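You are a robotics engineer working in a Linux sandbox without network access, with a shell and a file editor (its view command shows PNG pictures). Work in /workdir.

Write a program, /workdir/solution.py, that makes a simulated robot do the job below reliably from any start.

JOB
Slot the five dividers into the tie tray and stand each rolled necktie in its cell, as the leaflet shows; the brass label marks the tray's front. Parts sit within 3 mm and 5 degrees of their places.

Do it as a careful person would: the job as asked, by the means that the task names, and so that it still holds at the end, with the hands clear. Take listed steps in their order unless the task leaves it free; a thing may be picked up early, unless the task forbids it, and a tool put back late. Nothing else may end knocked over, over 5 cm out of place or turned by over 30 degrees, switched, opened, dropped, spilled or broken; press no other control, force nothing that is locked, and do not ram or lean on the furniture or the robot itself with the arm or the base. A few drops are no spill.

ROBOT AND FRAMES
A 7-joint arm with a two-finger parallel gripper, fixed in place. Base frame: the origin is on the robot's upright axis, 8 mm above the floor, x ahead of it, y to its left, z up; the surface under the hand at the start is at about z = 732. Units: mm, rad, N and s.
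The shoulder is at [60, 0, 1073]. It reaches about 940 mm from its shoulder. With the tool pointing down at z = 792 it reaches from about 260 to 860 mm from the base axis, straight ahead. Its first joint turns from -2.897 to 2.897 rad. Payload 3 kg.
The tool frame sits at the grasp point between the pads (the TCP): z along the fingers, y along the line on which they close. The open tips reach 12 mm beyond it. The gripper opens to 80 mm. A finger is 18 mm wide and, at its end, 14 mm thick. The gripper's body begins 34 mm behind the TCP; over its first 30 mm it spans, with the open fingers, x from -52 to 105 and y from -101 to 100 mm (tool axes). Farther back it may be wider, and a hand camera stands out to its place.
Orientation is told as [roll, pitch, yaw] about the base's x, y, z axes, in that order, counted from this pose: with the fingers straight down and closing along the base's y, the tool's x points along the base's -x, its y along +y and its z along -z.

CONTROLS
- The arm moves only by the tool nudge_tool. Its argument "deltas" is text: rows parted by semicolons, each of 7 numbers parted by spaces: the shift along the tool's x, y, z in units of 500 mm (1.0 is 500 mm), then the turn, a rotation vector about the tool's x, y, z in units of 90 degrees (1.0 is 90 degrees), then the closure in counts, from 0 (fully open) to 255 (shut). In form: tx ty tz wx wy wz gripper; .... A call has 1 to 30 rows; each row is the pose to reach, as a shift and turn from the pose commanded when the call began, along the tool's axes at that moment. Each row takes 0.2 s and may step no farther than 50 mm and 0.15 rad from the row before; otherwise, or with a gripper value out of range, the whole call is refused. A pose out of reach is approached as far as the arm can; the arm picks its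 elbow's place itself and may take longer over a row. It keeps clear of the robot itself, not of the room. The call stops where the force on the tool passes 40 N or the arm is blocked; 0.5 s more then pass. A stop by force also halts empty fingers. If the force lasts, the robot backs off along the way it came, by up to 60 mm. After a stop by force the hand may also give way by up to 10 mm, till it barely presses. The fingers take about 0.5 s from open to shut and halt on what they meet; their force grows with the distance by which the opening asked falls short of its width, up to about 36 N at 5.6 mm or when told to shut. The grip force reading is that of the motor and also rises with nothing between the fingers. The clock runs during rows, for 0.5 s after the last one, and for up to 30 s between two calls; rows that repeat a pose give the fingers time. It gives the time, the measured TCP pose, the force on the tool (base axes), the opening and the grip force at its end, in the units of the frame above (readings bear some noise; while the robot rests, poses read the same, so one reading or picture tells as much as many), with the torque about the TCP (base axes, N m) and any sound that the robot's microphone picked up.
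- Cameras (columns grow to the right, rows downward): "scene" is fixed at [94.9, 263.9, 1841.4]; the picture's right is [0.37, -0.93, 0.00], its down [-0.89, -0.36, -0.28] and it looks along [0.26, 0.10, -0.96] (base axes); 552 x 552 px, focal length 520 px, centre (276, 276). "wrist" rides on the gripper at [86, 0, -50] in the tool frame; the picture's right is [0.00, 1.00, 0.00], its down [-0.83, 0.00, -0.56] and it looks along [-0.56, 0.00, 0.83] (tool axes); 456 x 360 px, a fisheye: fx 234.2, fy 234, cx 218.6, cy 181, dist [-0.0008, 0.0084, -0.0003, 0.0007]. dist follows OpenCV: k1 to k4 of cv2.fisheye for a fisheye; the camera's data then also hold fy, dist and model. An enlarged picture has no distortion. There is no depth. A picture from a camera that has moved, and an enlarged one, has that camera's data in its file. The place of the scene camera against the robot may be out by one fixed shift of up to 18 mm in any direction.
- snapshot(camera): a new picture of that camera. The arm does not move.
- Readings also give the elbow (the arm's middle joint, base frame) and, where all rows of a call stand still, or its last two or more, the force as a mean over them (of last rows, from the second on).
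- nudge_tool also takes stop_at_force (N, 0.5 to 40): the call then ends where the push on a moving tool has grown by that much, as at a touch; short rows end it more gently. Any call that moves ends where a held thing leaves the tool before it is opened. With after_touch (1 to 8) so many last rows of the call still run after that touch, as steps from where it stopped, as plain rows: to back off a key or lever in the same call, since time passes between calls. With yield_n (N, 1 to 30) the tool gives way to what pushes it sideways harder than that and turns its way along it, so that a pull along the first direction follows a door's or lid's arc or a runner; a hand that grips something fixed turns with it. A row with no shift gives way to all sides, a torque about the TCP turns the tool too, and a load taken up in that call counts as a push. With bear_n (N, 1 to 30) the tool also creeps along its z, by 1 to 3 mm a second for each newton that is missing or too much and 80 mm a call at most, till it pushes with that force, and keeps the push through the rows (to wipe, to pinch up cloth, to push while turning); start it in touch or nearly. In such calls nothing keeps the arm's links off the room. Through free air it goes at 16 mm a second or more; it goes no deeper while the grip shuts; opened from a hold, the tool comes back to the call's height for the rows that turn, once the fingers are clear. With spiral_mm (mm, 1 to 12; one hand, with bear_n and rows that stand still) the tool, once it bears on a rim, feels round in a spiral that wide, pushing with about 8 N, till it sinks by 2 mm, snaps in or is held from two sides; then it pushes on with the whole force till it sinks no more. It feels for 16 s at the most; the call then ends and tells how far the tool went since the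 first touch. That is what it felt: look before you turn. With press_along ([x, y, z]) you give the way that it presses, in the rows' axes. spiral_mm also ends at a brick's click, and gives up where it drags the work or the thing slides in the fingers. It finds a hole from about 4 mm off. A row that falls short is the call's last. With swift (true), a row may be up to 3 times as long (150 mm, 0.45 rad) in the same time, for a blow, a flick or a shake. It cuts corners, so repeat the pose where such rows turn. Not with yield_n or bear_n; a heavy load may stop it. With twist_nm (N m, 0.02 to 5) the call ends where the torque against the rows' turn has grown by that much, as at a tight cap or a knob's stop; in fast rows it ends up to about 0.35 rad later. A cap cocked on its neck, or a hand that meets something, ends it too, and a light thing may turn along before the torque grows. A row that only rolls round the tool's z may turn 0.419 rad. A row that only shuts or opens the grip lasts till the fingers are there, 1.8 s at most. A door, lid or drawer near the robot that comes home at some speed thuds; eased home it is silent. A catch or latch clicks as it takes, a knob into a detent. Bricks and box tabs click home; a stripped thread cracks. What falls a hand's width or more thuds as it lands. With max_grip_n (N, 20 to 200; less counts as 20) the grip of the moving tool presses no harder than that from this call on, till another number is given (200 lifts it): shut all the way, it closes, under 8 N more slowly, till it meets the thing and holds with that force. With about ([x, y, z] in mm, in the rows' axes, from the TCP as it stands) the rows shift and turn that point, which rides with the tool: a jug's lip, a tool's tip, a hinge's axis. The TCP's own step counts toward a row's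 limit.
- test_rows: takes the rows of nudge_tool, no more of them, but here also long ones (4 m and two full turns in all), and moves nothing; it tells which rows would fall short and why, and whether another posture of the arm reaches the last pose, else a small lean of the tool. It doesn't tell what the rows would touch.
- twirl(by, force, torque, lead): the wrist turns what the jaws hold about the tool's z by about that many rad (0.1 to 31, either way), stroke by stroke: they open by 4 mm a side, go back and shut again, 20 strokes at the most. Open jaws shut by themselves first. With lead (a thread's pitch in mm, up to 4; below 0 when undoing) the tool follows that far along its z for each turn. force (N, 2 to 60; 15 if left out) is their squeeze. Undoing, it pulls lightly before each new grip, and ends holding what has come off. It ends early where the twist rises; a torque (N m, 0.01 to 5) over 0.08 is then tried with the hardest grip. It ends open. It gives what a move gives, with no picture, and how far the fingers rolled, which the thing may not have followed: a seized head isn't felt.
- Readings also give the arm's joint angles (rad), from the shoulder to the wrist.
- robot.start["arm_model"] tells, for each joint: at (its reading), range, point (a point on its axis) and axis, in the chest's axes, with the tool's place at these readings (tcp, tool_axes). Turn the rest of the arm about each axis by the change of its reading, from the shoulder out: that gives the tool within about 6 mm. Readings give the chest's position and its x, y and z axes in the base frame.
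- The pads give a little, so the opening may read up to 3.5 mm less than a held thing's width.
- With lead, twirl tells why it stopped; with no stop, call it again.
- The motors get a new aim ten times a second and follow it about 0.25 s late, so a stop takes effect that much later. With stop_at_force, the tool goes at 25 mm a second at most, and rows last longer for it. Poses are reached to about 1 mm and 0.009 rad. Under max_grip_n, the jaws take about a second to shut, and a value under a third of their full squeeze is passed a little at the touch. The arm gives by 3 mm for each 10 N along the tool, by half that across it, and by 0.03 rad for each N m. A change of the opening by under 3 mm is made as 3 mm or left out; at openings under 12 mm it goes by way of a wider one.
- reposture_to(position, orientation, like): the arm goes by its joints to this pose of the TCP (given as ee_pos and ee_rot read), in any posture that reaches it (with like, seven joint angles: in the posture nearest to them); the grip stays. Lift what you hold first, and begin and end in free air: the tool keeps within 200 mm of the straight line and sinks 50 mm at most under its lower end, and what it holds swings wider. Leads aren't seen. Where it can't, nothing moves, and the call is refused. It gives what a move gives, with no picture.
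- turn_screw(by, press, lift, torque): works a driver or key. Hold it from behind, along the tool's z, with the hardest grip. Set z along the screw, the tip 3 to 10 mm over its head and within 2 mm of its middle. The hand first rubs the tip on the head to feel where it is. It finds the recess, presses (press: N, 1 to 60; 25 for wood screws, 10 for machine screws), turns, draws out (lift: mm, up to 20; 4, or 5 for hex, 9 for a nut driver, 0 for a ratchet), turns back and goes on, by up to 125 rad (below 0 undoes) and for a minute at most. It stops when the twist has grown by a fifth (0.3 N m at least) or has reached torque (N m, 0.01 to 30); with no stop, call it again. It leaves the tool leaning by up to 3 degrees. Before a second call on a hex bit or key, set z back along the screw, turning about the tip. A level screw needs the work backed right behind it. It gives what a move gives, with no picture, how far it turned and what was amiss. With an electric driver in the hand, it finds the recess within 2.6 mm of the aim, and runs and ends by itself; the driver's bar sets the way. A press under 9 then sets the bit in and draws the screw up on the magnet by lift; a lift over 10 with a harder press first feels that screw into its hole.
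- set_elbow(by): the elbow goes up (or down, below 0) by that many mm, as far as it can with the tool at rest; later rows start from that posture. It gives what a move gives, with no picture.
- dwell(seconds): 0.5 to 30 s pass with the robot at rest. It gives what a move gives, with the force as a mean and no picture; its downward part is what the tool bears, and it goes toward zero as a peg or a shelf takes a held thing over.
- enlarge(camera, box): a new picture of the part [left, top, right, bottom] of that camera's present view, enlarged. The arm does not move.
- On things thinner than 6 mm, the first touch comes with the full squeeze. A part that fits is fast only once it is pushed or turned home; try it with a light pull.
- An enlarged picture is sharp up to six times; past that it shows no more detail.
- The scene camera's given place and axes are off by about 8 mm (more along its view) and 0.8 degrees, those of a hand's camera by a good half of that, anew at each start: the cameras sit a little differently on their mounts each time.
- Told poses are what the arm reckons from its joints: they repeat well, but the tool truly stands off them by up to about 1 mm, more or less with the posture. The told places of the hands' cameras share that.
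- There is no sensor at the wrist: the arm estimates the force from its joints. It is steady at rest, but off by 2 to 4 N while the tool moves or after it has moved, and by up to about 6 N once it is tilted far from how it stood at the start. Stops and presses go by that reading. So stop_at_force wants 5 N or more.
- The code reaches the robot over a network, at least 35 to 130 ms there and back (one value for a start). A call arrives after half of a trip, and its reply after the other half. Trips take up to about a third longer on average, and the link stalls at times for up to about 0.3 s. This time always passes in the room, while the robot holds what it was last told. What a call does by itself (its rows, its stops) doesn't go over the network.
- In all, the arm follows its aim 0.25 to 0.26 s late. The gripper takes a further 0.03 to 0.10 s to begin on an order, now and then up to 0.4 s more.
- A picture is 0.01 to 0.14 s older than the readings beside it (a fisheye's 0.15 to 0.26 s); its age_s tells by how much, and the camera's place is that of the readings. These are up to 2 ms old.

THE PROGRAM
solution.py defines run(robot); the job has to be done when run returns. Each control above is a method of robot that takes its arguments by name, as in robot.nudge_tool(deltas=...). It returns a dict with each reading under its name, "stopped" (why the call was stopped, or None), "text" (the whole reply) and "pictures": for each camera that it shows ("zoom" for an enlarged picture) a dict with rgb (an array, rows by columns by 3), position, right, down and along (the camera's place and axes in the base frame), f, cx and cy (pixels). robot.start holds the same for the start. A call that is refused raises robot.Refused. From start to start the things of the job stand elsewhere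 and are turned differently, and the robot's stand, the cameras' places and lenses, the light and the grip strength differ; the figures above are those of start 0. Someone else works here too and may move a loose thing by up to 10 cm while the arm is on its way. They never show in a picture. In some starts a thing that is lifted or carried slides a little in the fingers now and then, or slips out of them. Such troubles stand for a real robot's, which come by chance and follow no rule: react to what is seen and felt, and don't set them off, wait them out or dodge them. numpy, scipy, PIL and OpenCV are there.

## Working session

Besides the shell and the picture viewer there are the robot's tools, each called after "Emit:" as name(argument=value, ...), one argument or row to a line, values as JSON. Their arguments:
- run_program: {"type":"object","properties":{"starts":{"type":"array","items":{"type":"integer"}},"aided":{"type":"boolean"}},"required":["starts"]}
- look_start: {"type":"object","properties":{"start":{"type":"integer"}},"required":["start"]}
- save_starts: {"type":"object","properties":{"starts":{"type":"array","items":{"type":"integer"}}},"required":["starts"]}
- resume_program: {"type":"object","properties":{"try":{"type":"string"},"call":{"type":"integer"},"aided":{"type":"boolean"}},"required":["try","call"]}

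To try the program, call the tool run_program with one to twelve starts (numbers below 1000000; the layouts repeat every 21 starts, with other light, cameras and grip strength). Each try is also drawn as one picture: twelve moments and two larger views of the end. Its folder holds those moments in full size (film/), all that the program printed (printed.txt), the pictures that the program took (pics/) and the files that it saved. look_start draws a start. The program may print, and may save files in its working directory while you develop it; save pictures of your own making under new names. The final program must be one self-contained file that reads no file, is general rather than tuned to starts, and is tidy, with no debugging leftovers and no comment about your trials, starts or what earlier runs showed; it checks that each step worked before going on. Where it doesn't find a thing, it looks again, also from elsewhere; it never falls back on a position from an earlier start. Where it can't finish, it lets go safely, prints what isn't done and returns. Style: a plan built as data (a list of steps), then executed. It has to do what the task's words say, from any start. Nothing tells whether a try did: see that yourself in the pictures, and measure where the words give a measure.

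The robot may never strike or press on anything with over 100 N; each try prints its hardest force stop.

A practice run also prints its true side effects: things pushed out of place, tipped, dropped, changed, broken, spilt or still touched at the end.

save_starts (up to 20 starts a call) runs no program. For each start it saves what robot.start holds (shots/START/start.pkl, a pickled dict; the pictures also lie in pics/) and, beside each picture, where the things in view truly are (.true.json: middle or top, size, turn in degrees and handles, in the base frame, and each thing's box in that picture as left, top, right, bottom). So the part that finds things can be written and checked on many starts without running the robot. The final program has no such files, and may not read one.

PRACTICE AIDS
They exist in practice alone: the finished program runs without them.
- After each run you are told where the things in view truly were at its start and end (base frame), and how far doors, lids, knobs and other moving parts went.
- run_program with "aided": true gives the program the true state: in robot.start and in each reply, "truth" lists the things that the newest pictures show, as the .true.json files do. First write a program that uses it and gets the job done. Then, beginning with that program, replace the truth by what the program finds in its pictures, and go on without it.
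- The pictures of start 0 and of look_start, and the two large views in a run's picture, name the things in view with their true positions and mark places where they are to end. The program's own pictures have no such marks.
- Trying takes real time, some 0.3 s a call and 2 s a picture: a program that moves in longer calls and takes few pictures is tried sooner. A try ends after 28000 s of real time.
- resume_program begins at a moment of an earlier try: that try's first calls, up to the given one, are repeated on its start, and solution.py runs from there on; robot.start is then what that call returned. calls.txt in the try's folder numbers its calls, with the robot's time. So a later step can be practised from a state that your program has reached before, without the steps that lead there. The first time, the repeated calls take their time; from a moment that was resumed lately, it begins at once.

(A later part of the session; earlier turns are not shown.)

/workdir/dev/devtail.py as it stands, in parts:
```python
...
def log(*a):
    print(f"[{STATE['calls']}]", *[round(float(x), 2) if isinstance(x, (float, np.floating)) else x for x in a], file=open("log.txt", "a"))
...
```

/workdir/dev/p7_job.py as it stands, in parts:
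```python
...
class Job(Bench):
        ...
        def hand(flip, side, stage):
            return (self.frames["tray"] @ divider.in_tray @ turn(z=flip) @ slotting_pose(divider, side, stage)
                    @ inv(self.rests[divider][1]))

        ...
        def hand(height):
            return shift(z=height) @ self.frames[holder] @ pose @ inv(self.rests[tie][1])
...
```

Emit:
run_program(
  starts=[1,2,3,4,5,6,7,8],
  aided=true,
)

```text
start 1: the program ran to its end; ended at 19 s after 13 calls; force stops 0; side effects: none; picture: runs/017_start1/film.png
truly, at the start (base frame, mm): tie tray middle [421.0, 576.0, 766.0], turned -37.0 degrees; long divider middle [130.0, 700.0, 769.0], turned -35.0 degrees; long divider middle [158.0, 740.0, 769.0], turned -35.0 degrees; short divider middle [47.0, 583.0, 769.0], turned -35.0 degrees; short divider middle [75.0, 622.0, 769.0], turned -35.0 degrees; short divider middle [102.0, 661.0, 769.0], turned -35.0 degrees; rolled necktie middle [606.0, 189.0, 777.0], turned 45.0 degrees; rolled necktie middle [716.0, 219.0, 777.0], turned 31.0 degrees; rolled necktie middle [591.0, 456.0, 777.0], turned -110.0 degrees; rolled necktie middle [660.0, 110.0, 777.0], turned -153.0 degrees; rolled necktie middle [808.0, 426.0, 777.0], turned -41.0 degrees; rolled necktie middle [764.0, 361.0, 777.0], turned -151.0 degrees; rolled necktie middle [498.0, 353.0, 777.0], turned 62.0 degrees; rolled necktie middle [705.0, 538.0, 777.0], turned -153.0 degrees; rolled necktie middle [488.0, 190.0, 777.0], turned -69.0 degrees; rolled necktie middle [567.0, 284.0, 777.0], turned 17.0 degrees
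truly, at the end (base frame, mm): tie tray middle [421.0, 576.0, 766.0], turned -37.0 degrees; long divider middle [130.0, 700.0, 769.0], turned -35.0 degrees; long divider middle [158.0, 740.0, 769.0], turned -35.0 degrees; short divider middle [47.0, 583.0, 769.0], turned -35.0 degrees; short divider middle [75.0, 622.0, 769.0], turned -35.0 degrees; short divider middle [102.0, 661.0, 769.0], turned -35.0 degrees; rolled necktie middle [606.0, 189.0, 777.0], turned 45.0 degrees; rolled necktie middle [716.0, 219.0, 777.0], turned 31.0 degrees; rolled necktie middle [591.0, 456.0, 777.0], turned -110.0 degrees; rolled necktie middle [660.0, 110.0, 777.0], turned -153.0 degrees; rolled necktie middle [808.0, 426.0, 777.0], turned -41.0 degrees; rolled necktie middle [764.0, 361.0, 777.0], turned -151.0 degrees; rolled necktie middle [498.0, 353.0, 777.0], turned 62.0 degrees; rolled necktie middle [705.0, 538.0, 777.0], turned -153.0 degrees; rolled necktie middle [488.0, 190.0, 777.0], turned -69.0 degrees; rolled necktie middle [567.0, 284.0, 777.0], turned 17.0 degrees
not done: look over the table: there is no clear way for the hand

start 2: the program ran to its end; ended at 246 s after 183 calls; force stops 0; side effects: none; picture: runs/017_start2/film.png
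truly, at the start (base frame, mm): tie tray middle [453.0, 469.0, 762.0], turned -45.0 degrees; long divider middle [221.0, 682.0, 765.0], turned -58.0 degrees; long divider middle [262.0, 708.0, 765.0], turned -58.0 degrees; short divider middle [100.0, 605.0, 765.0], turned -58.0 degrees; short divider middle [140.0, 631.0, 765.0], turned -58.0 degrees; short divider middle [181.0, 657.0, 765.0], turned -58.0 degrees; rolled necktie middle [634.0, 358.0, 773.0], turned 41.0 degrees; rolled necktie middle [602.0, 99.0, 773.0], turned -151.0 degrees; rolled necktie middle [845.0, 192.0, 773.0], turned -11.0 degrees; rolled necktie middle [370.0, 313.0, 773.0], turned 66.0 degrees; rolled necktie middle [718.0, 325.0, 773.0], turned -107.0 degrees; rolled necktie middle [786.0, 21.0, 773.0], turned -131.0 degrees; rolled necktie middle [798.0, 370.0, 773.0], turned -133.0 degrees; rolled necktie middle [614.0, 531.0, 773.0], turned 147.0 degrees; rolled necktie middle [523.0, 178.0, 773.0], turned 179.0 degrees; rolled necktie middle [680.0, 187.0, 773.0], turned 20.0 degrees
truly, at the end (base frame, mm): tie tray middle [452.0, 460.0, 762.0], turned -44.0 degrees; long divider middle [476.0, 485.0, 765.0], turned -44.0 degrees; long divider middle [429.0, 436.0, 765.0], turned -44.0 degrees; short divider middle [502.0, 413.0, 765.0], turned -134.0 degrees; short divider middle [453.0, 461.0, 765.0], turned -134.0 degrees; short divider middle [403.0, 508.0, 765.0], turned -134.0 degrees; rolled necktie middle [596.0, 319.0, 773.0], turned 40.0 degrees; rolled necktie middle [845.0, 192.0, 773.0], turned -11.0 degrees; rolled necktie middle [370.0, 313.0, 773.0], turned 66.0 degrees; rolled necktie middle [718.0, 325.0, 773.0], turned -107.0 degrees; rolled necktie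 middle [786.0, 21.0, 773.0], turned -131.0 degrees; rolled necktie middle [798.0, 370.0, 773.0], turned -133.0 degrees; rolled necktie middle [614.0, 531.0, 773.0], turned 147.0 degrees; rolled necktie middle [523.0, 178.0, 773.0], turned 179.0 degrees; rolled necktie middle [680.0, 187.0, 773.0], turned 20.0 degrees; rolled necktie middle [429.0, 258.0, 773.0], turned -43.0 degrees
not done: stand the red tie in its cell: the red tie is not where it was

start 3: the program ran to its end; ended at 424 s after 291 calls; force stops 0; side effects: none; picture: runs/017_start3/film.png
truly, at the start (base frame, mm): tie tray middle [480.0, 406.0, 754.0], turned 52.0 degrees; long divider middle [269.0, 677.0, 757.0], turned -55.0 degrees; long divider middle [309.0, 704.0, 757.0], turned -55.0 degrees; short divider middle [151.0, 595.0, 757.0], turned -55.0 degrees; short divider middle [190.0, 622.0, 757.0], turned -55.0 degrees; short divider middle [230.0, 649.0, 757.0], turned -55.0 degrees; rolled necktie middle [764.0, -15.0, 765.0], turned -46.0 degrees; rolled necktie middle [711.0, 78.0, 765.0], turned 46.0 degrees; rolled necktie middle [839.0, 237.0, 765.0], turned -24.0 degrees; rolled necktie middle [624.0, 119.0, 765.0], turned 78.0 degrees; rolled necktie middle [905.0, 126.0, 765.0], turned -146.0 degrees; rolled necktie middle [710.0, 242.0, 765.0], turned -56.0 degrees; rolled necktie middle [528.0, 199.0, 765.0], turned 29.0 degrees; rolled necktie middle [660.0, 304.0, 765.0], turned 56.0 degrees; rolled necktie middle [552.0, 69.0, 765.0], turned 109.0 degrees; rolled necktie middle [606.0, 225.0, 765.0], turned 65.0 degrees
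truly, at the end (base frame, mm): tie tray middle [471.0, 402.0, 754.0], turned 51.0 degrees; long divider middle [444.0, 424.0, 757.0], turned -128.0 degrees; long divider middle [497.0, 382.0, 757.0], turned -128.0 degrees; short divider middle [512.0, 456.0, 757.0], turned -39.0 degrees; short divider middle [470.0, 402.0, 757.0], turned 141.0 degrees; short divider middle [428.0, 350.0, 757.0], turned 141.0 degrees; rolled necktie middle [354.0, 366.0, 771.0], turned 52.0 degrees; rolled necktie middle [398.0, 419.0, 771.0], turned 49.0 degrees; rolled necktie middle [439.0, 473.0, 771.0], turned 53.0 degrees; rolled necktie middle [481.0, 525.0, 771.0], turned 50.0 degrees; rolled necktie middle [821.0, 114.0, 765.0], turned -147.0 degrees; rolled necktie middle [710.0, 242.0, 765.0], turned -56.0 degrees; rolled necktie middle [528.0, 199.0, 765.0], turned 29.0 degrees; rolled necktie middle [685.0, 349.0, 765.0], turned 60.0 degrees; rolled necktie middle [552.0, 69.0, 765.0], turned 109.0 degrees; rolled necktie middle [606.0, 225.0, 765.0], turned 65.0 degrees
not done: stand the teal tie in its cell: there is no clear way for the hand

start 4: the program ran to its end; ended at 330 s after 239 calls; force stops 0; side effects: tt green is still touched; picture: runs/017_start4/film.png
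truly, at the start (base frame, mm): tie tray middle [399.0, 373.0, 753.0], turned -62.0 degrees; long divider middle [180.0, 649.0, 756.0], turned -30.0 degrees; long divider middle [204.0, 690.0, 756.0], turned -30.0 degrees; short divider middle [109.0, 524.0, 756.0], turned -30.0 degrees; short divider middle [133.0, 565.0, 756.0], turned -30.0 degrees; short divider middle [156.0, 607.0, 756.0], turned -30.0 degrees; rolled necktie middle [642.0, 61.0, 764.0], turned -102.0 degrees; rolled necktie middle [688.0, 132.0, 764.0], turned 56.0 degrees; rolled necktie middle [605.0, 168.0, 764.0], turned -24.0 degrees; rolled necktie middle [508.0, 133.0, 764.0], turned 106.0 degrees; rolled necktie middle [682.0, -90.0, 764.0], turned 39.0 degrees; rolled necktie middle [668.0, 387.0, 764.0], turned -8.0 degrees; rolled necktie middle [744.0, 245.0, 764.0], turned 90.0 degrees; rolled necktie middle [832.0, 440.0, 764.0], turned 172.0 degrees; rolled necktie middle [642.0, 262.0, 764.0], turned 139.0 degrees; rolled necktie middle [579.0, 476.0, 764.0], turned -73.0 degrees
truly, at the end (base frame, mm): tie tray middle [396.0, 362.0, 753.0], turned -62.0 degrees; long divider middle [427.0, 379.0, 756.0], turned -62.0 degrees; long divider middle [367.0, 347.0, 756.0], turned -62.0 degrees; short divider middle [428.0, 303.0, 756.0], turned -152.0 degrees; short divider middle [365.0, 423.0, 756.0], turned -152.0 degrees; rolled necktie middle [410.0, 485.0, 770.0], turned -61.0 degrees; rolled necktie middle [442.0, 425.0, 770.0], turned -62.0 degrees; rolled necktie middle [474.0, 365.0, 770.0], turned -61.0 degrees; rolled necktie middle [507.0, 133.0, 841.0], turned 106.0 degrees; rolled necktie middle [682.0, -90.0, 764.0], turned 39.0 degrees; rolled necktie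 middle [668.0, 387.0, 764.0], turned -8.0 degrees; rolled necktie middle [744.0, 245.0, 764.0], turned 90.0 degrees; rolled necktie middle [832.0, 440.0, 764.0], turned 172.0 degrees; rolled necktie middle [642.0, 262.0, 764.0], turned 139.0 degrees; rolled necktie middle [579.0, 476.0, 764.0], turned -73.0 degrees; rolled necktie middle [766.0, 40.0, 764.0], turned 53.0 degrees
not done: stand the green tie in its cell: there is no clear way for the hand

start 5: the program ran to its end; ended at 18 s after 13 calls; force stops 0; side effects: none; picture: runs/017_start5/film.png
truly, at the start (base frame, mm): tie tray middle [415.0, 449.0, 766.0], turned -44.0 degrees; long divider middle [190.0, 702.0, 769.0], turned -32.0 degrees; long divider middle [215.0, 743.0, 769.0], turned -32.0 degrees; short divider middle [114.0, 579.0, 769.0], turned -32.0 degrees; short divider middle [140.0, 620.0, 769.0], turned -32.0 degrees; short divider middle [165.0, 661.0, 769.0], turned -32.0 degrees; rolled necktie middle [690.0, 421.0, 777.0], turned 46.0 degrees; rolled necktie middle [710.0, 188.0, 777.0], turned 55.0 degrees; rolled necktie middle [640.0, 26.0, 777.0], turned -89.0 degrees; rolled necktie middle [246.0, 390.0, 777.0], turned 118.0 degrees; rolled necktie middle [649.0, 278.0, 777.0], turned -66.0 degrees; rolled necktie middle [813.0, 268.0, 777.0], turned 71.0 degrees; rolled necktie middle [573.0, 314.0, 777.0], turned 58.0 degrees; rolled necktie middle [596.0, 542.0, 777.0], turned 27.0 degrees; rolled necktie middle [517.0, 181.0, 777.0], turned -28.0 degrees; rolled necktie middle [436.0, 651.0, 777.0], turned 103.0 degrees
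truly, at the end (base frame, mm): tie tray middle [415.0, 449.0, 766.0], turned -44.0 degrees; long divider middle [190.0, 702.0, 769.0], turned -32.0 degrees; long divider middle [215.0, 743.0, 769.0], turned -32.0 degrees; short divider middle [114.0, 579.0, 769.0], turned -32.0 degrees; short divider middle [140.0, 620.0, 769.0], turned -32.0 degrees; short divider middle [165.0, 661.0, 769.0], turned -32.0 degrees; rolled necktie middle [690.0, 421.0, 777.0], turned 46.0 degrees; rolled necktie middle [710.0, 188.0, 777.0], turned 55.0 degrees; rolled necktie middle [640.0, 26.0, 777.0], turned -89.0 degrees; rolled necktie middle [246.0, 390.0, 777.0], turned 118.0 degrees; rolled necktie middle [649.0, 278.0, 777.0], turned -66.0 degrees; rolled necktie middle [813.0, 268.0, 777.0], turned 71.0 degrees; rolled necktie middle [573.0, 314.0, 777.0], turned 58.0 degrees; rolled necktie middle [596.0, 542.0, 777.0], turned 27.0 degrees; rolled necktie middle [517.0, 181.0, 777.0], turned -28.0 degrees; rolled necktie middle [436.0, 651.0, 777.0], turned 103.0 degrees
not done: look over the table: there is no clear way for the hand

start 6: the program ran to its end; ended at 54 s after 37 calls; force stops 0; side effects: none; picture: runs/017_start6/film.png
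truly, at the start (base frame, mm): tie tray middle [363.0, 520.0, 762.0], turned -52.0 degrees; long divider middle [152.0, 747.0, 765.0], turned -57.0 degrees; long divider middle [192.0, 773.0, 765.0], turned -57.0 degrees; short divider middle [31.0, 668.0, 765.0], turned -57.0 degrees; short divider middle [71.0, 694.0, 765.0], turned -57.0 degrees; short divider middle [111.0, 721.0, 765.0], turned -57.0 degrees; rolled necktie middle [704.0, 364.0, 773.0], turned -169.0 degrees; rolled necktie middle [256.0, 306.0, 773.0], turned 95.0 degrees; rolled necktie middle [607.0, 272.0, 773.0], turned -79.0 degrees; rolled necktie middle [347.0, 243.0, 773.0], turned 132.0 degrees; rolled necktie middle [485.0, 84.0, 773.0], turned -54.0 degrees; rolled necktie middle [676.0, 195.0, 773.0], turned 56.0 degrees; rolled necktie middle [425.0, 287.0, 773.0], turned -71.0 degrees; rolled necktie middle [573.0, 439.0, 773.0], turned 45.0 degrees; rolled necktie middle [475.0, 195.0, 773.0], turned 124.0 degrees; rolled necktie middle [526.0, 374.0, 773.0], turned 174.0 degrees
truly, at the end (base frame, mm): tie tray middle [363.0, 520.0, 762.0], turned -52.0 degrees; long divider middle [152.0, 747.0, 765.0], turned -57.0 degrees; long divider middle [192.0, 773.0, 765.0], turned -57.0 degrees; short divider middle [31.0, 668.0, 765.0], turned -57.0 degrees; short divider middle [71.0, 694.0, 765.0], turned -57.0 degrees; short divider middle [111.0, 721.0, 765.0], turned -57.0 degrees; rolled necktie middle [704.0, 364.0, 773.0], turned -169.0 degrees; rolled necktie middle [256.0, 306.0, 773.0], turned 95.0 degrees; rolled necktie middle [607.0, 272.0, 773.0], turned -79.0 degrees; rolled necktie middle [347.0, 243.0, 773.0], turned 132.0 degrees; rolled necktie middle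 [485.0, 84.0, 773.0], turned -54.0 degrees; rolled necktie middle [676.0, 195.0, 773.0], turned 56.0 degrees; rolled necktie middle [425.0, 287.0, 773.0], turned -71.0 degrees; rolled necktie middle [573.0, 439.0, 773.0], turned 45.0 degrees; rolled necktie middle [475.0, 195.0, 773.0], turned 124.0 degrees; rolled necktie middle [526.0, 374.0, 773.0], turned 174.0 degrees
not done: look over the table: there is no clear way for the hand

start 7: the program ran to its end; ended at 226 s after 166 calls; force stops 0; side effects: tt short0 is still touched; picture: runs/017_start7/film.png
truly, at the start (base frame, mm): tie tray middle [315.0, 520.0, 758.0], turned -135.0 degrees; long divider middle [179.0, 786.0, 761.0], turned -69.0 degrees; long divider middle [224.0, 803.0, 761.0], turned -69.0 degrees; short divider middle [44.0, 735.0, 761.0], turned -69.0 degrees; short divider middle [89.0, 752.0, 761.0], turned -69.0 degrees; short divider middle [134.0, 769.0, 761.0], turned -69.0 degrees; rolled necktie middle [781.0, 368.0, 769.0], turned 106.0 degrees; rolled necktie middle [541.0, 56.0, 769.0], turned 127.0 degrees; rolled necktie middle [455.0, 403.0, 769.0], turned 143.0 degrees; rolled necktie middle [300.0, 227.0, 769.0], turned 64.0 degrees; rolled necktie middle [555.0, 269.0, 769.0], turned -88.0 degrees; rolled necktie middle [595.0, 392.0, 769.0], turned 123.0 degrees; rolled necktie middle [393.0, 340.0, 769.0], turned -179.0 degrees; rolled necktie middle [669.0, 85.0, 769.0], turned -156.0 degrees; rolled necktie middle [439.0, 256.0, 769.0], turned 99.0 degrees; rolled necktie middle [543.0, 470.0, 769.0], turned 12.0 degrees
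truly, at the end (base frame, mm): tie tray middle [345.0, 489.0, 758.0], turned -131.0 degrees; long divider middle [371.0, 466.0, 761.0], turned -131.0 degrees; long divider middle [320.0, 511.0, 761.0], turned -131.0 degrees; short divider middle [266.0, 460.0, 828.0], turned -46.0 degrees; short divider middle [345.0, 489.0, 761.0], turned -41.0 degrees; short divider middle [391.0, 540.0, 761.0], turned -41.0 degrees; rolled necktie middle [781.0, 368.0, 769.0], turned 106.0 degrees; rolled necktie middle [541.0, 56.0, 769.0], turned 127.0 degrees; rolled necktie middle [455.0, 403.0, 769.0], turned 143.0 degrees; rolled necktie middle [300.0, 227.0, 769.0], turned 64.0 degrees; rolled necktie middle [555.0, 269.0, 769.0], turned -88.0 degrees; rolled necktie middle [595.0, 392.0, 769.0], turned 123.0 degrees; rolled necktie middle [393.0, 340.0, 769.0], turned -179.0 degrees; rolled necktie middle [669.0, 85.0, 769.0], turned -156.0 degrees; rolled necktie middle [439.0, 256.0, 769.0], turned 99.0 degrees; rolled necktie middle [543.0, 470.0, 769.0], turned 12.0 degrees
not done: slot in the right short divider: the tray is not where it was

start 8: the program ran to its end; ended at 70 s after 74 calls; force stops 0; side effects: none; picture: runs/017_start8/film.png
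truly, at the start (base frame, mm): tie tray middle [602.0, 299.0, 753.0], turned -90.0 degrees; long divider middle [598.0, 642.0, 756.0], turned -82.0 degrees; long divider middle [645.0, 649.0, 756.0], turned -82.0 degrees; short divider middle [455.0, 623.0, 756.0], turned -82.0 degrees; short divider middle [503.0, 629.0, 756.0], turned -82.0 degrees; short divider middle [550.0, 636.0, 756.0], turned -82.0 degrees; rolled necktie middle [783.0, -134.0, 764.0], turned 87.0 degrees; rolled necktie middle [514.0, -39.0, 764.0], turned 131.0 degrees; rolled necktie middle [422.0, -70.0, 764.0], turned -132.0 degrees; rolled necktie middle [471.0, 112.0, 764.0], turned -172.0 degrees; rolled necktie middle [705.0, 0.0, 764.0], turned 169.0 degrees; rolled necktie middle [572.0, -191.0, 764.0], turned 111.0 degrees; rolled necktie middle [813.0, -20.0, 764.0], turned 51.0 degrees; rolled necktie middle [719.0, 85.0, 764.0], turned -56.0 degrees; rolled necktie middle [428.0, 194.0, 764.0], turned 59.0 degrees; rolled necktie middle [605.0, 82.0, 764.0], turned -106.0 degrees
truly, at the end (base frame, mm): tie tray middle [602.0, 299.0, 753.0], turned -90.0 degrees; long divider middle [598.0, 642.0, 756.0], turned -82.0 degrees; long divider middle [645.0, 649.0, 756.0], turned -82.0 degrees; short divider middle [455.0, 623.0, 756.0], turned -82.0 degrees; short divider middle [503.0, 629.0, 756.0], turned -82.0 degrees; short divider middle [550.0, 636.0, 756.0], turned -82.0 degrees; rolled necktie middle [783.0, -134.0, 764.0], turned 87.0 degrees; rolled necktie middle [514.0, -39.0, 764.0], turned 131.0 degrees; rolled necktie middle [422.0, -70.0, 764.0], turned -132.0 degrees; rolled necktie middle [471.0, 112.0, 764.0], turned -172.0 degrees; rolled necktie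 middle [705.0, 0.0, 764.0], turned 169.0 degrees; rolled necktie middle [572.0, -191.0, 764.0], turned 111.0 degrees; rolled necktie middle [813.0, -20.0, 764.0], turned 51.0 degrees; rolled necktie middle [719.0, 85.0, 764.0], turned -56.0 degrees; rolled necktie middle [428.0, 194.0, 764.0], turned 59.0 degrees; rolled necktie middle [605.0, 82.0, 764.0], turned -106.0 degrees
not done: slot in the back long divider: there is no clear way for the hand
```

```bash
cd /workdir; for s in 1 2 3 4 5 6 7 8; do echo "-- $s"; tail -4 runs/017_start$s/log.txt | sed 's/  */ /g' | cut -c1-170; done; grep -h '!!' runs/017*/log.txt | cut -c1-250; python3 - <<'E'
import re,glob,numpy as np
for f in sorted(glob.glob('runs/017*/log.txt')):
    first=None
    for l in open(f):
        if '==' in l: first=None; title=l.strip()
        m=re.search(r'in hand.*?ERR\[(.*?)\] (\S+) tilt (\d+)',l)
        if m:
            e=np.array(m[1].split(),float)
            if first is None: first=e
            if np.abs(e-first).max()>2.2 or int(m[3]) not in (0,1,17): print(f[5:15],title,l.split()[0],e-first,m[2],m[3])
E
```

```text
-- 1
[6] find leaflet 0.4 [ 14. -50.2 0. 0. 0. -4.3]
[9] find leaflet 0.36 [ 10. -50. 0. 0. 0. -6.]
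[12] find leaflet 0.21 [-154.7 6. 0. 0. 0. -43.8]
[13] real 11.31 cpu 3.03 {'test_rows': (4, 1), 'nudge_tool': (4, 4), 'enlarge': (4, 2), 'dwell': (1, 1)}
-- 2
[179] == stand the red tie in its cell
[179] room 4.0
[182] no tie at [633.37 356.13 802.33] 0.2
[183] real 212.47 cpu 10.2 {'test_rows': (25, 4), 'nudge_tool': (85, 159), 'enlarge': (72, 36), 'dwell': (1, 1)}
-- 3
[279] tie in hand 49.4 0.56 0.97 True [ 0.1 -0. -0.9 -0.7 0.4 2.1] ERR[ 0.4 -0.2 0.6] -0.6 tilt 0 ERR[ 0.2 0.2 -0.3] 1.5 tilt 0
[282] tie in hand 49.4 0.53 0.98 True [ 0. 0. -0.8 -0.4 0.1 2.1] ERR[ 0.2 -0. 0.7] -0.6 tilt 0 ERR[ 0.1 0.1 -0.1] 1.6 tilt 0
[284] room 4.0
[291] real 315.07 cpu 12.87 {'test_rows': (43, 10), 'nudge_tool': (145, 237), 'enlarge': (102, 53), 'dwell': (1, 1)}
-- 4
[224] room 4.0
[227] tie 0.72 1.0 True ERR[-0.1 1.2 -1.5] 0.3 tilt 0
[231] tie in hand 49.6 0.53 0.82 True [ 0.2 0.2 -0.7 0.8 0.2 0.4] ERR[ 0.3 0.3 -1.2] 0.2 tilt 1 ERR[-0.3 0.2 -2. ] 0.6 tilt 1
[239] real 261.6 cpu 10.46 {'test_rows': (36, 8), 'nudge_tool': (118, 198), 'enlarge': (84, 42), 'dwell': (1, 2)}
-- 5
[6] find leaflet 0.33 [40. 18. 0. 0. 0. 0.]
[9] find leaflet 0.4 [31.9 17.9 0. 0. 0. -2.6]
[12] find leaflet 0.19 [ 37. -19.9 0. 0. 0. 41.3]
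[13] real 12.24 cpu 3.2 {'test_rows': (4, 1), 'nudge_tool': (4, 4), 'enlarge': (4, 2), 'dwell': (1, 1)}
-- 6
[30] find leaflet 0.37 [ 42.4 -18.5 0. 0. 0. -13.8]
[33] find leaflet 0.39 [ 34.4 -19. 0. 0. 0. -14.6]
[36] find leaflet 0.22 [-124.5 -216. 0. 0. 0. 51.6]
[37] real 33.4 cpu 6.91 {'test_rows': (12, 3), 'nudge_tool': (12, 13), 'enlarge': (12, 6), 'dwell': (1, 1)}
-- 7
[155] divider in rack 1.0 ERR[-0.1 1.2 -0.3] -0.1 tilt 0
[159] in hand 0.88 [ 1.3 0.2 1.7 0.2 -2.5 0.1] ERR[ 0.1 0.4 -1. ] -0.0 tilt 0
[165] sight tray 0.13 0.32 [-4.5 3.7 0. -0. 0. 3.9] ERR[-27. 23.7 -0.3] -0.4 tilt 0
[166] real 187.21 cpu 10.32 {'test_rows': (25, 4), 'nudge_tool': (79, 137), 'enlarge': (61, 31), 'dwell': (1, 2)}
-- 8
[73] sight tray 0.65 0.92 [ 0.1 0.8 0. 0. -0. 0. ] ERR[ 0.8 0.9 -0.7] -0.1 tilt 0
[73] label 0.91 152 240
[73] == slot in the back long divider
[74] real 50.46 cpu 8.45 {'test_rows': (16, 3), 'nudge_tool': (16, 18), 'enlarge': (41, 18), 'dwell': (1, 1)}
017_start2 [110] == slot in the left short divider [125] [0.  0.3 0. ] -0.1 18
```

```bash
cd /workdir; wc -l dev/*.py; cat dev/build.sh; cat dev/p1_geometry.py dev/p2_parts.py
```

```text
   40 dev/base0.py
   48 dev/collect.py
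   41 dev/devtail.py
   44 dev/ds.py
   13 dev/mont.py
  110 dev/p1_geometry.py
   65 dev/p2_parts.py
  219 dev/p3_arm.py
  172 dev/p4_vision.py
  126 dev/p5_things.py
  225 dev/p6_bench.py
  257 dev/p7_job.py
   66 dev/x1.py
 1426 total
#!/bin/bash
# build.sh dev|final
cd /workdir
if [ "$1" = final ]; then cat dev/p[0-9]*.py | grep -v '#dev$' > solution.py; else cat dev/p[0-9]*.py dev/devtail.py $2 > solution.py; fi
python3 -m py_compile solution.py
import functools
import itertools

import cv2
import numpy as np
from scipy import ndimage, optimize, spatial
from scipy.spatial.transform import Rotation


class Trouble(Exception):
    """A step did not work out."""


# ---------------------------------------------------------------- geometry (poses are 4 x 4, mm)

def shift(x=0.0, y=0.0, z=0.0):
    pose = np.eye(4)
    pose[:3, 3] = x, y, z
    return pose


def turn(x=0.0, y=0.0, z=0.0):
    pose = np.eye(4)
    pose[:3, :3] = cv2.Rodrigues(np.array([x, y, z], float))[0]
    return pose


def step_pose(step):
    return shift(*step[:3]) @ turn(*step[3:])


def pose_step(pose):
    return np.r_[pose[:3, 3], Rotation.from_matrix(pose[:3, :3]).as_rotvec()]


def inv(pose):
    return np.linalg.inv(pose)


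def apply(pose, points):
    return np.asarray(points, float) @ pose[:3, :3].T + pose[:3, 3]


def yaw_of(pose):
    return np.arctan2(pose[1, 0], pose[0, 0])


def wrap(angle):
    return (angle + np.pi) % (2 * np.pi) - np.pi


def norm(vectors):
    return np.linalg.norm(vectors, axis=-1)


def unit(vectors):
    return vectors / np.maximum(norm(vectors), 1e-9)[..., None]


def square_grid(half, cell):
    axis = np.arange(-round(half / cell), round(half / cell) + 1) * cell
    x, y = np.meshgrid(axis, axis)
    return np.stack([x, y, 0 * x], -1)


def blur(image, sigma):
    return cv2.GaussianBlur(image.astype(np.float32), (0, 0), sigma)


def placed(shape, pose):
    return [box.at(pose) for box in shape]


class Box:
    """A block between two corners of a frame."""

    def __init__(self, low, high, frame=np.eye(4)):
        self.half = np.abs(np.subtract(high, low)) / 2
        self.pose = frame @ shift(*np.add(low, high) / 2)

    def at(self, frame):
        return type(self)(-self.half, self.half, frame @ self.pose)

    def distance(self, points):
        gap = np.abs(apply(inv(self.pose), points)) - self.half
        return norm(np.maximum(gap, 0)) + np.minimum(gap.max(-1), 0)

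    def hides(self, eye, points, margin):
        back = inv(self.pose)
        start = apply(back, eye)
        ray = apply(back, points) - start + 1e-9
        one, other = (-self.half - margin - start) / ray, (self.half + margin - start) / ray
        enter, leave = np.minimum(one, other).max(-1), np.maximum(one, other).min(-1)
        return (enter < leave) & (enter < 1) & (leave > 0)

    def skin(self, spacing):
        axes = [np.linspace(-h, h, int(np.ceil(2 * h / spacing)) + 1) for h in self.half]
        grid = np.stack(np.meshgrid(*axes), -1).reshape(-1, 3)
        return apply(self.pose, grid[(np.abs(grid) > self.half - 1e-6).any(1)])


class Drum(Box):
    """The cylinder about z that fills a block."""

    def distance(self, points):
        local = apply(inv(self.pose), points)
        gap = np.stack([norm(local[..., :2]), np.abs(local[..., 2])], -1) - self.half[1:]
        return norm(np.maximum(gap, 0)) + np.minimum(gap.max(-1), 0)


# ---------------------------------------------------------------- the kit

RIM, FLOOR = 38.0, 6.0                      # heights of the tray's rim and floor over the table
INNER = (134.0, 100.0)                      # half sizes of the tray's inside; its front is at -y
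SLOT_GAP = 4.8
CELL = 68.0
DIVIDER_HEIGHT = 32.0
TIE_RADIUS, TIE_HEIGHT = 25.0, 60.0


def tray_boxes():
    boxes = []
    for quarter in range(4):
        side = turn(z=quarter * np.pi / 2)
        near, half = INNER[quarter % 2], INNER[1 - quarter % 2] + 8
        boxes += [Box((near, -half, FLOOR + 1), (near + 8, half, RIM), side),
                  Box((near + 7, -half, 0), (near + 8, half, FLOOR + 1), side)]
        for slot in ((-34, 34), (-68, 0, 68))[quarter % 2]:
            boxes += [Box((near - 5, slot + way * SLOT_GAP / 2, FLOOR + 1),
                          (near, slot + way * (SLOT_GAP / 2 + 4), RIM), side) for way in (-1, 1)]
    return boxes


TRAY = tray_boxes()
WALLS = [box for box in TRAY if box.half[1] > 50]
RACK = [box for side in (-1, 1) for box in (Box((side * 58, -117.5, 0), (side * 82, 117.5, 18)),
                                            Box((-58, side * 97, 0), (58, side * 117.5, 5)))]


class Divider:
    """Its frame lies in the middle of its lower edge, x along it."""

    def __init__(self, name, length, rack_y, slot):
        self.name, self.length = name, length
        self.box = Box((-length / 2, -2, 0), (length / 2, 2, DIVIDER_HEIGHT))
        self.in_rack = shift(0, rack_y, 6)
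        self.in_tray = shift(z=FLOOR) @ slot


DIVIDERS = [Divider("back long divider", 267, 48, shift(y=34)),
            Divider("front long divider", 267, 96, shift(y=-34)),
            Divider("left short divider", 199, 0, shift(x=-68) @ turn(z=np.pi / 2)),
            Divider("middle short divider", 199, -48, turn(z=np.pi / 2)),
            Divider("right short divider", 199, -96, shift(x=68) @ turn(z=np.pi / 2))]


class Tie:
    """Its frame lies in the middle of its top; its tint is the log of its colour over the table's."""

    def __init__(self, colour, tint, place):
        self.name, self.tint = f"{colour} tie", np.array(tint)
        self.box = Drum((-TIE_RADIUS, -TIE_RADIUS, -TIE_HEIGHT), (TIE_RADIUS, TIE_RADIUS, 0))
        self.in_tray = shift(CELL * (place % 4 - 1.5), CELL * (1 - place // 4), FLOOR + TIE_HEIGHT)


# As the leaflet shows them: row by row from the back, each row from the left, all tails to the left.
TIES = [Tie(colour, tint, place) for place, (colour, tint) in enumerate([
    ("red", (-0.08, -1.05, -0.95)), ("orange", (0.16, -0.43, -1.17)),
    ("yellow", (0.22, 0.08, -0.98)), ("green", (-0.98, -0.33, -0.82)),
    ("teal", (-1.10, -0.20, -0.11)), ("blue", (-1.03, -0.76, -0.11)),
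    ("purple", (-0.37, -0.76, -0.03)), ("pink", (0.23, -0.21, 0.00)),
    ("white", (0.20, 0.22, 0.21)), ("grey", (-0.24, -0.21, -0.15)),
    ("brown", (-0.28, -0.62, -0.85))])]
```

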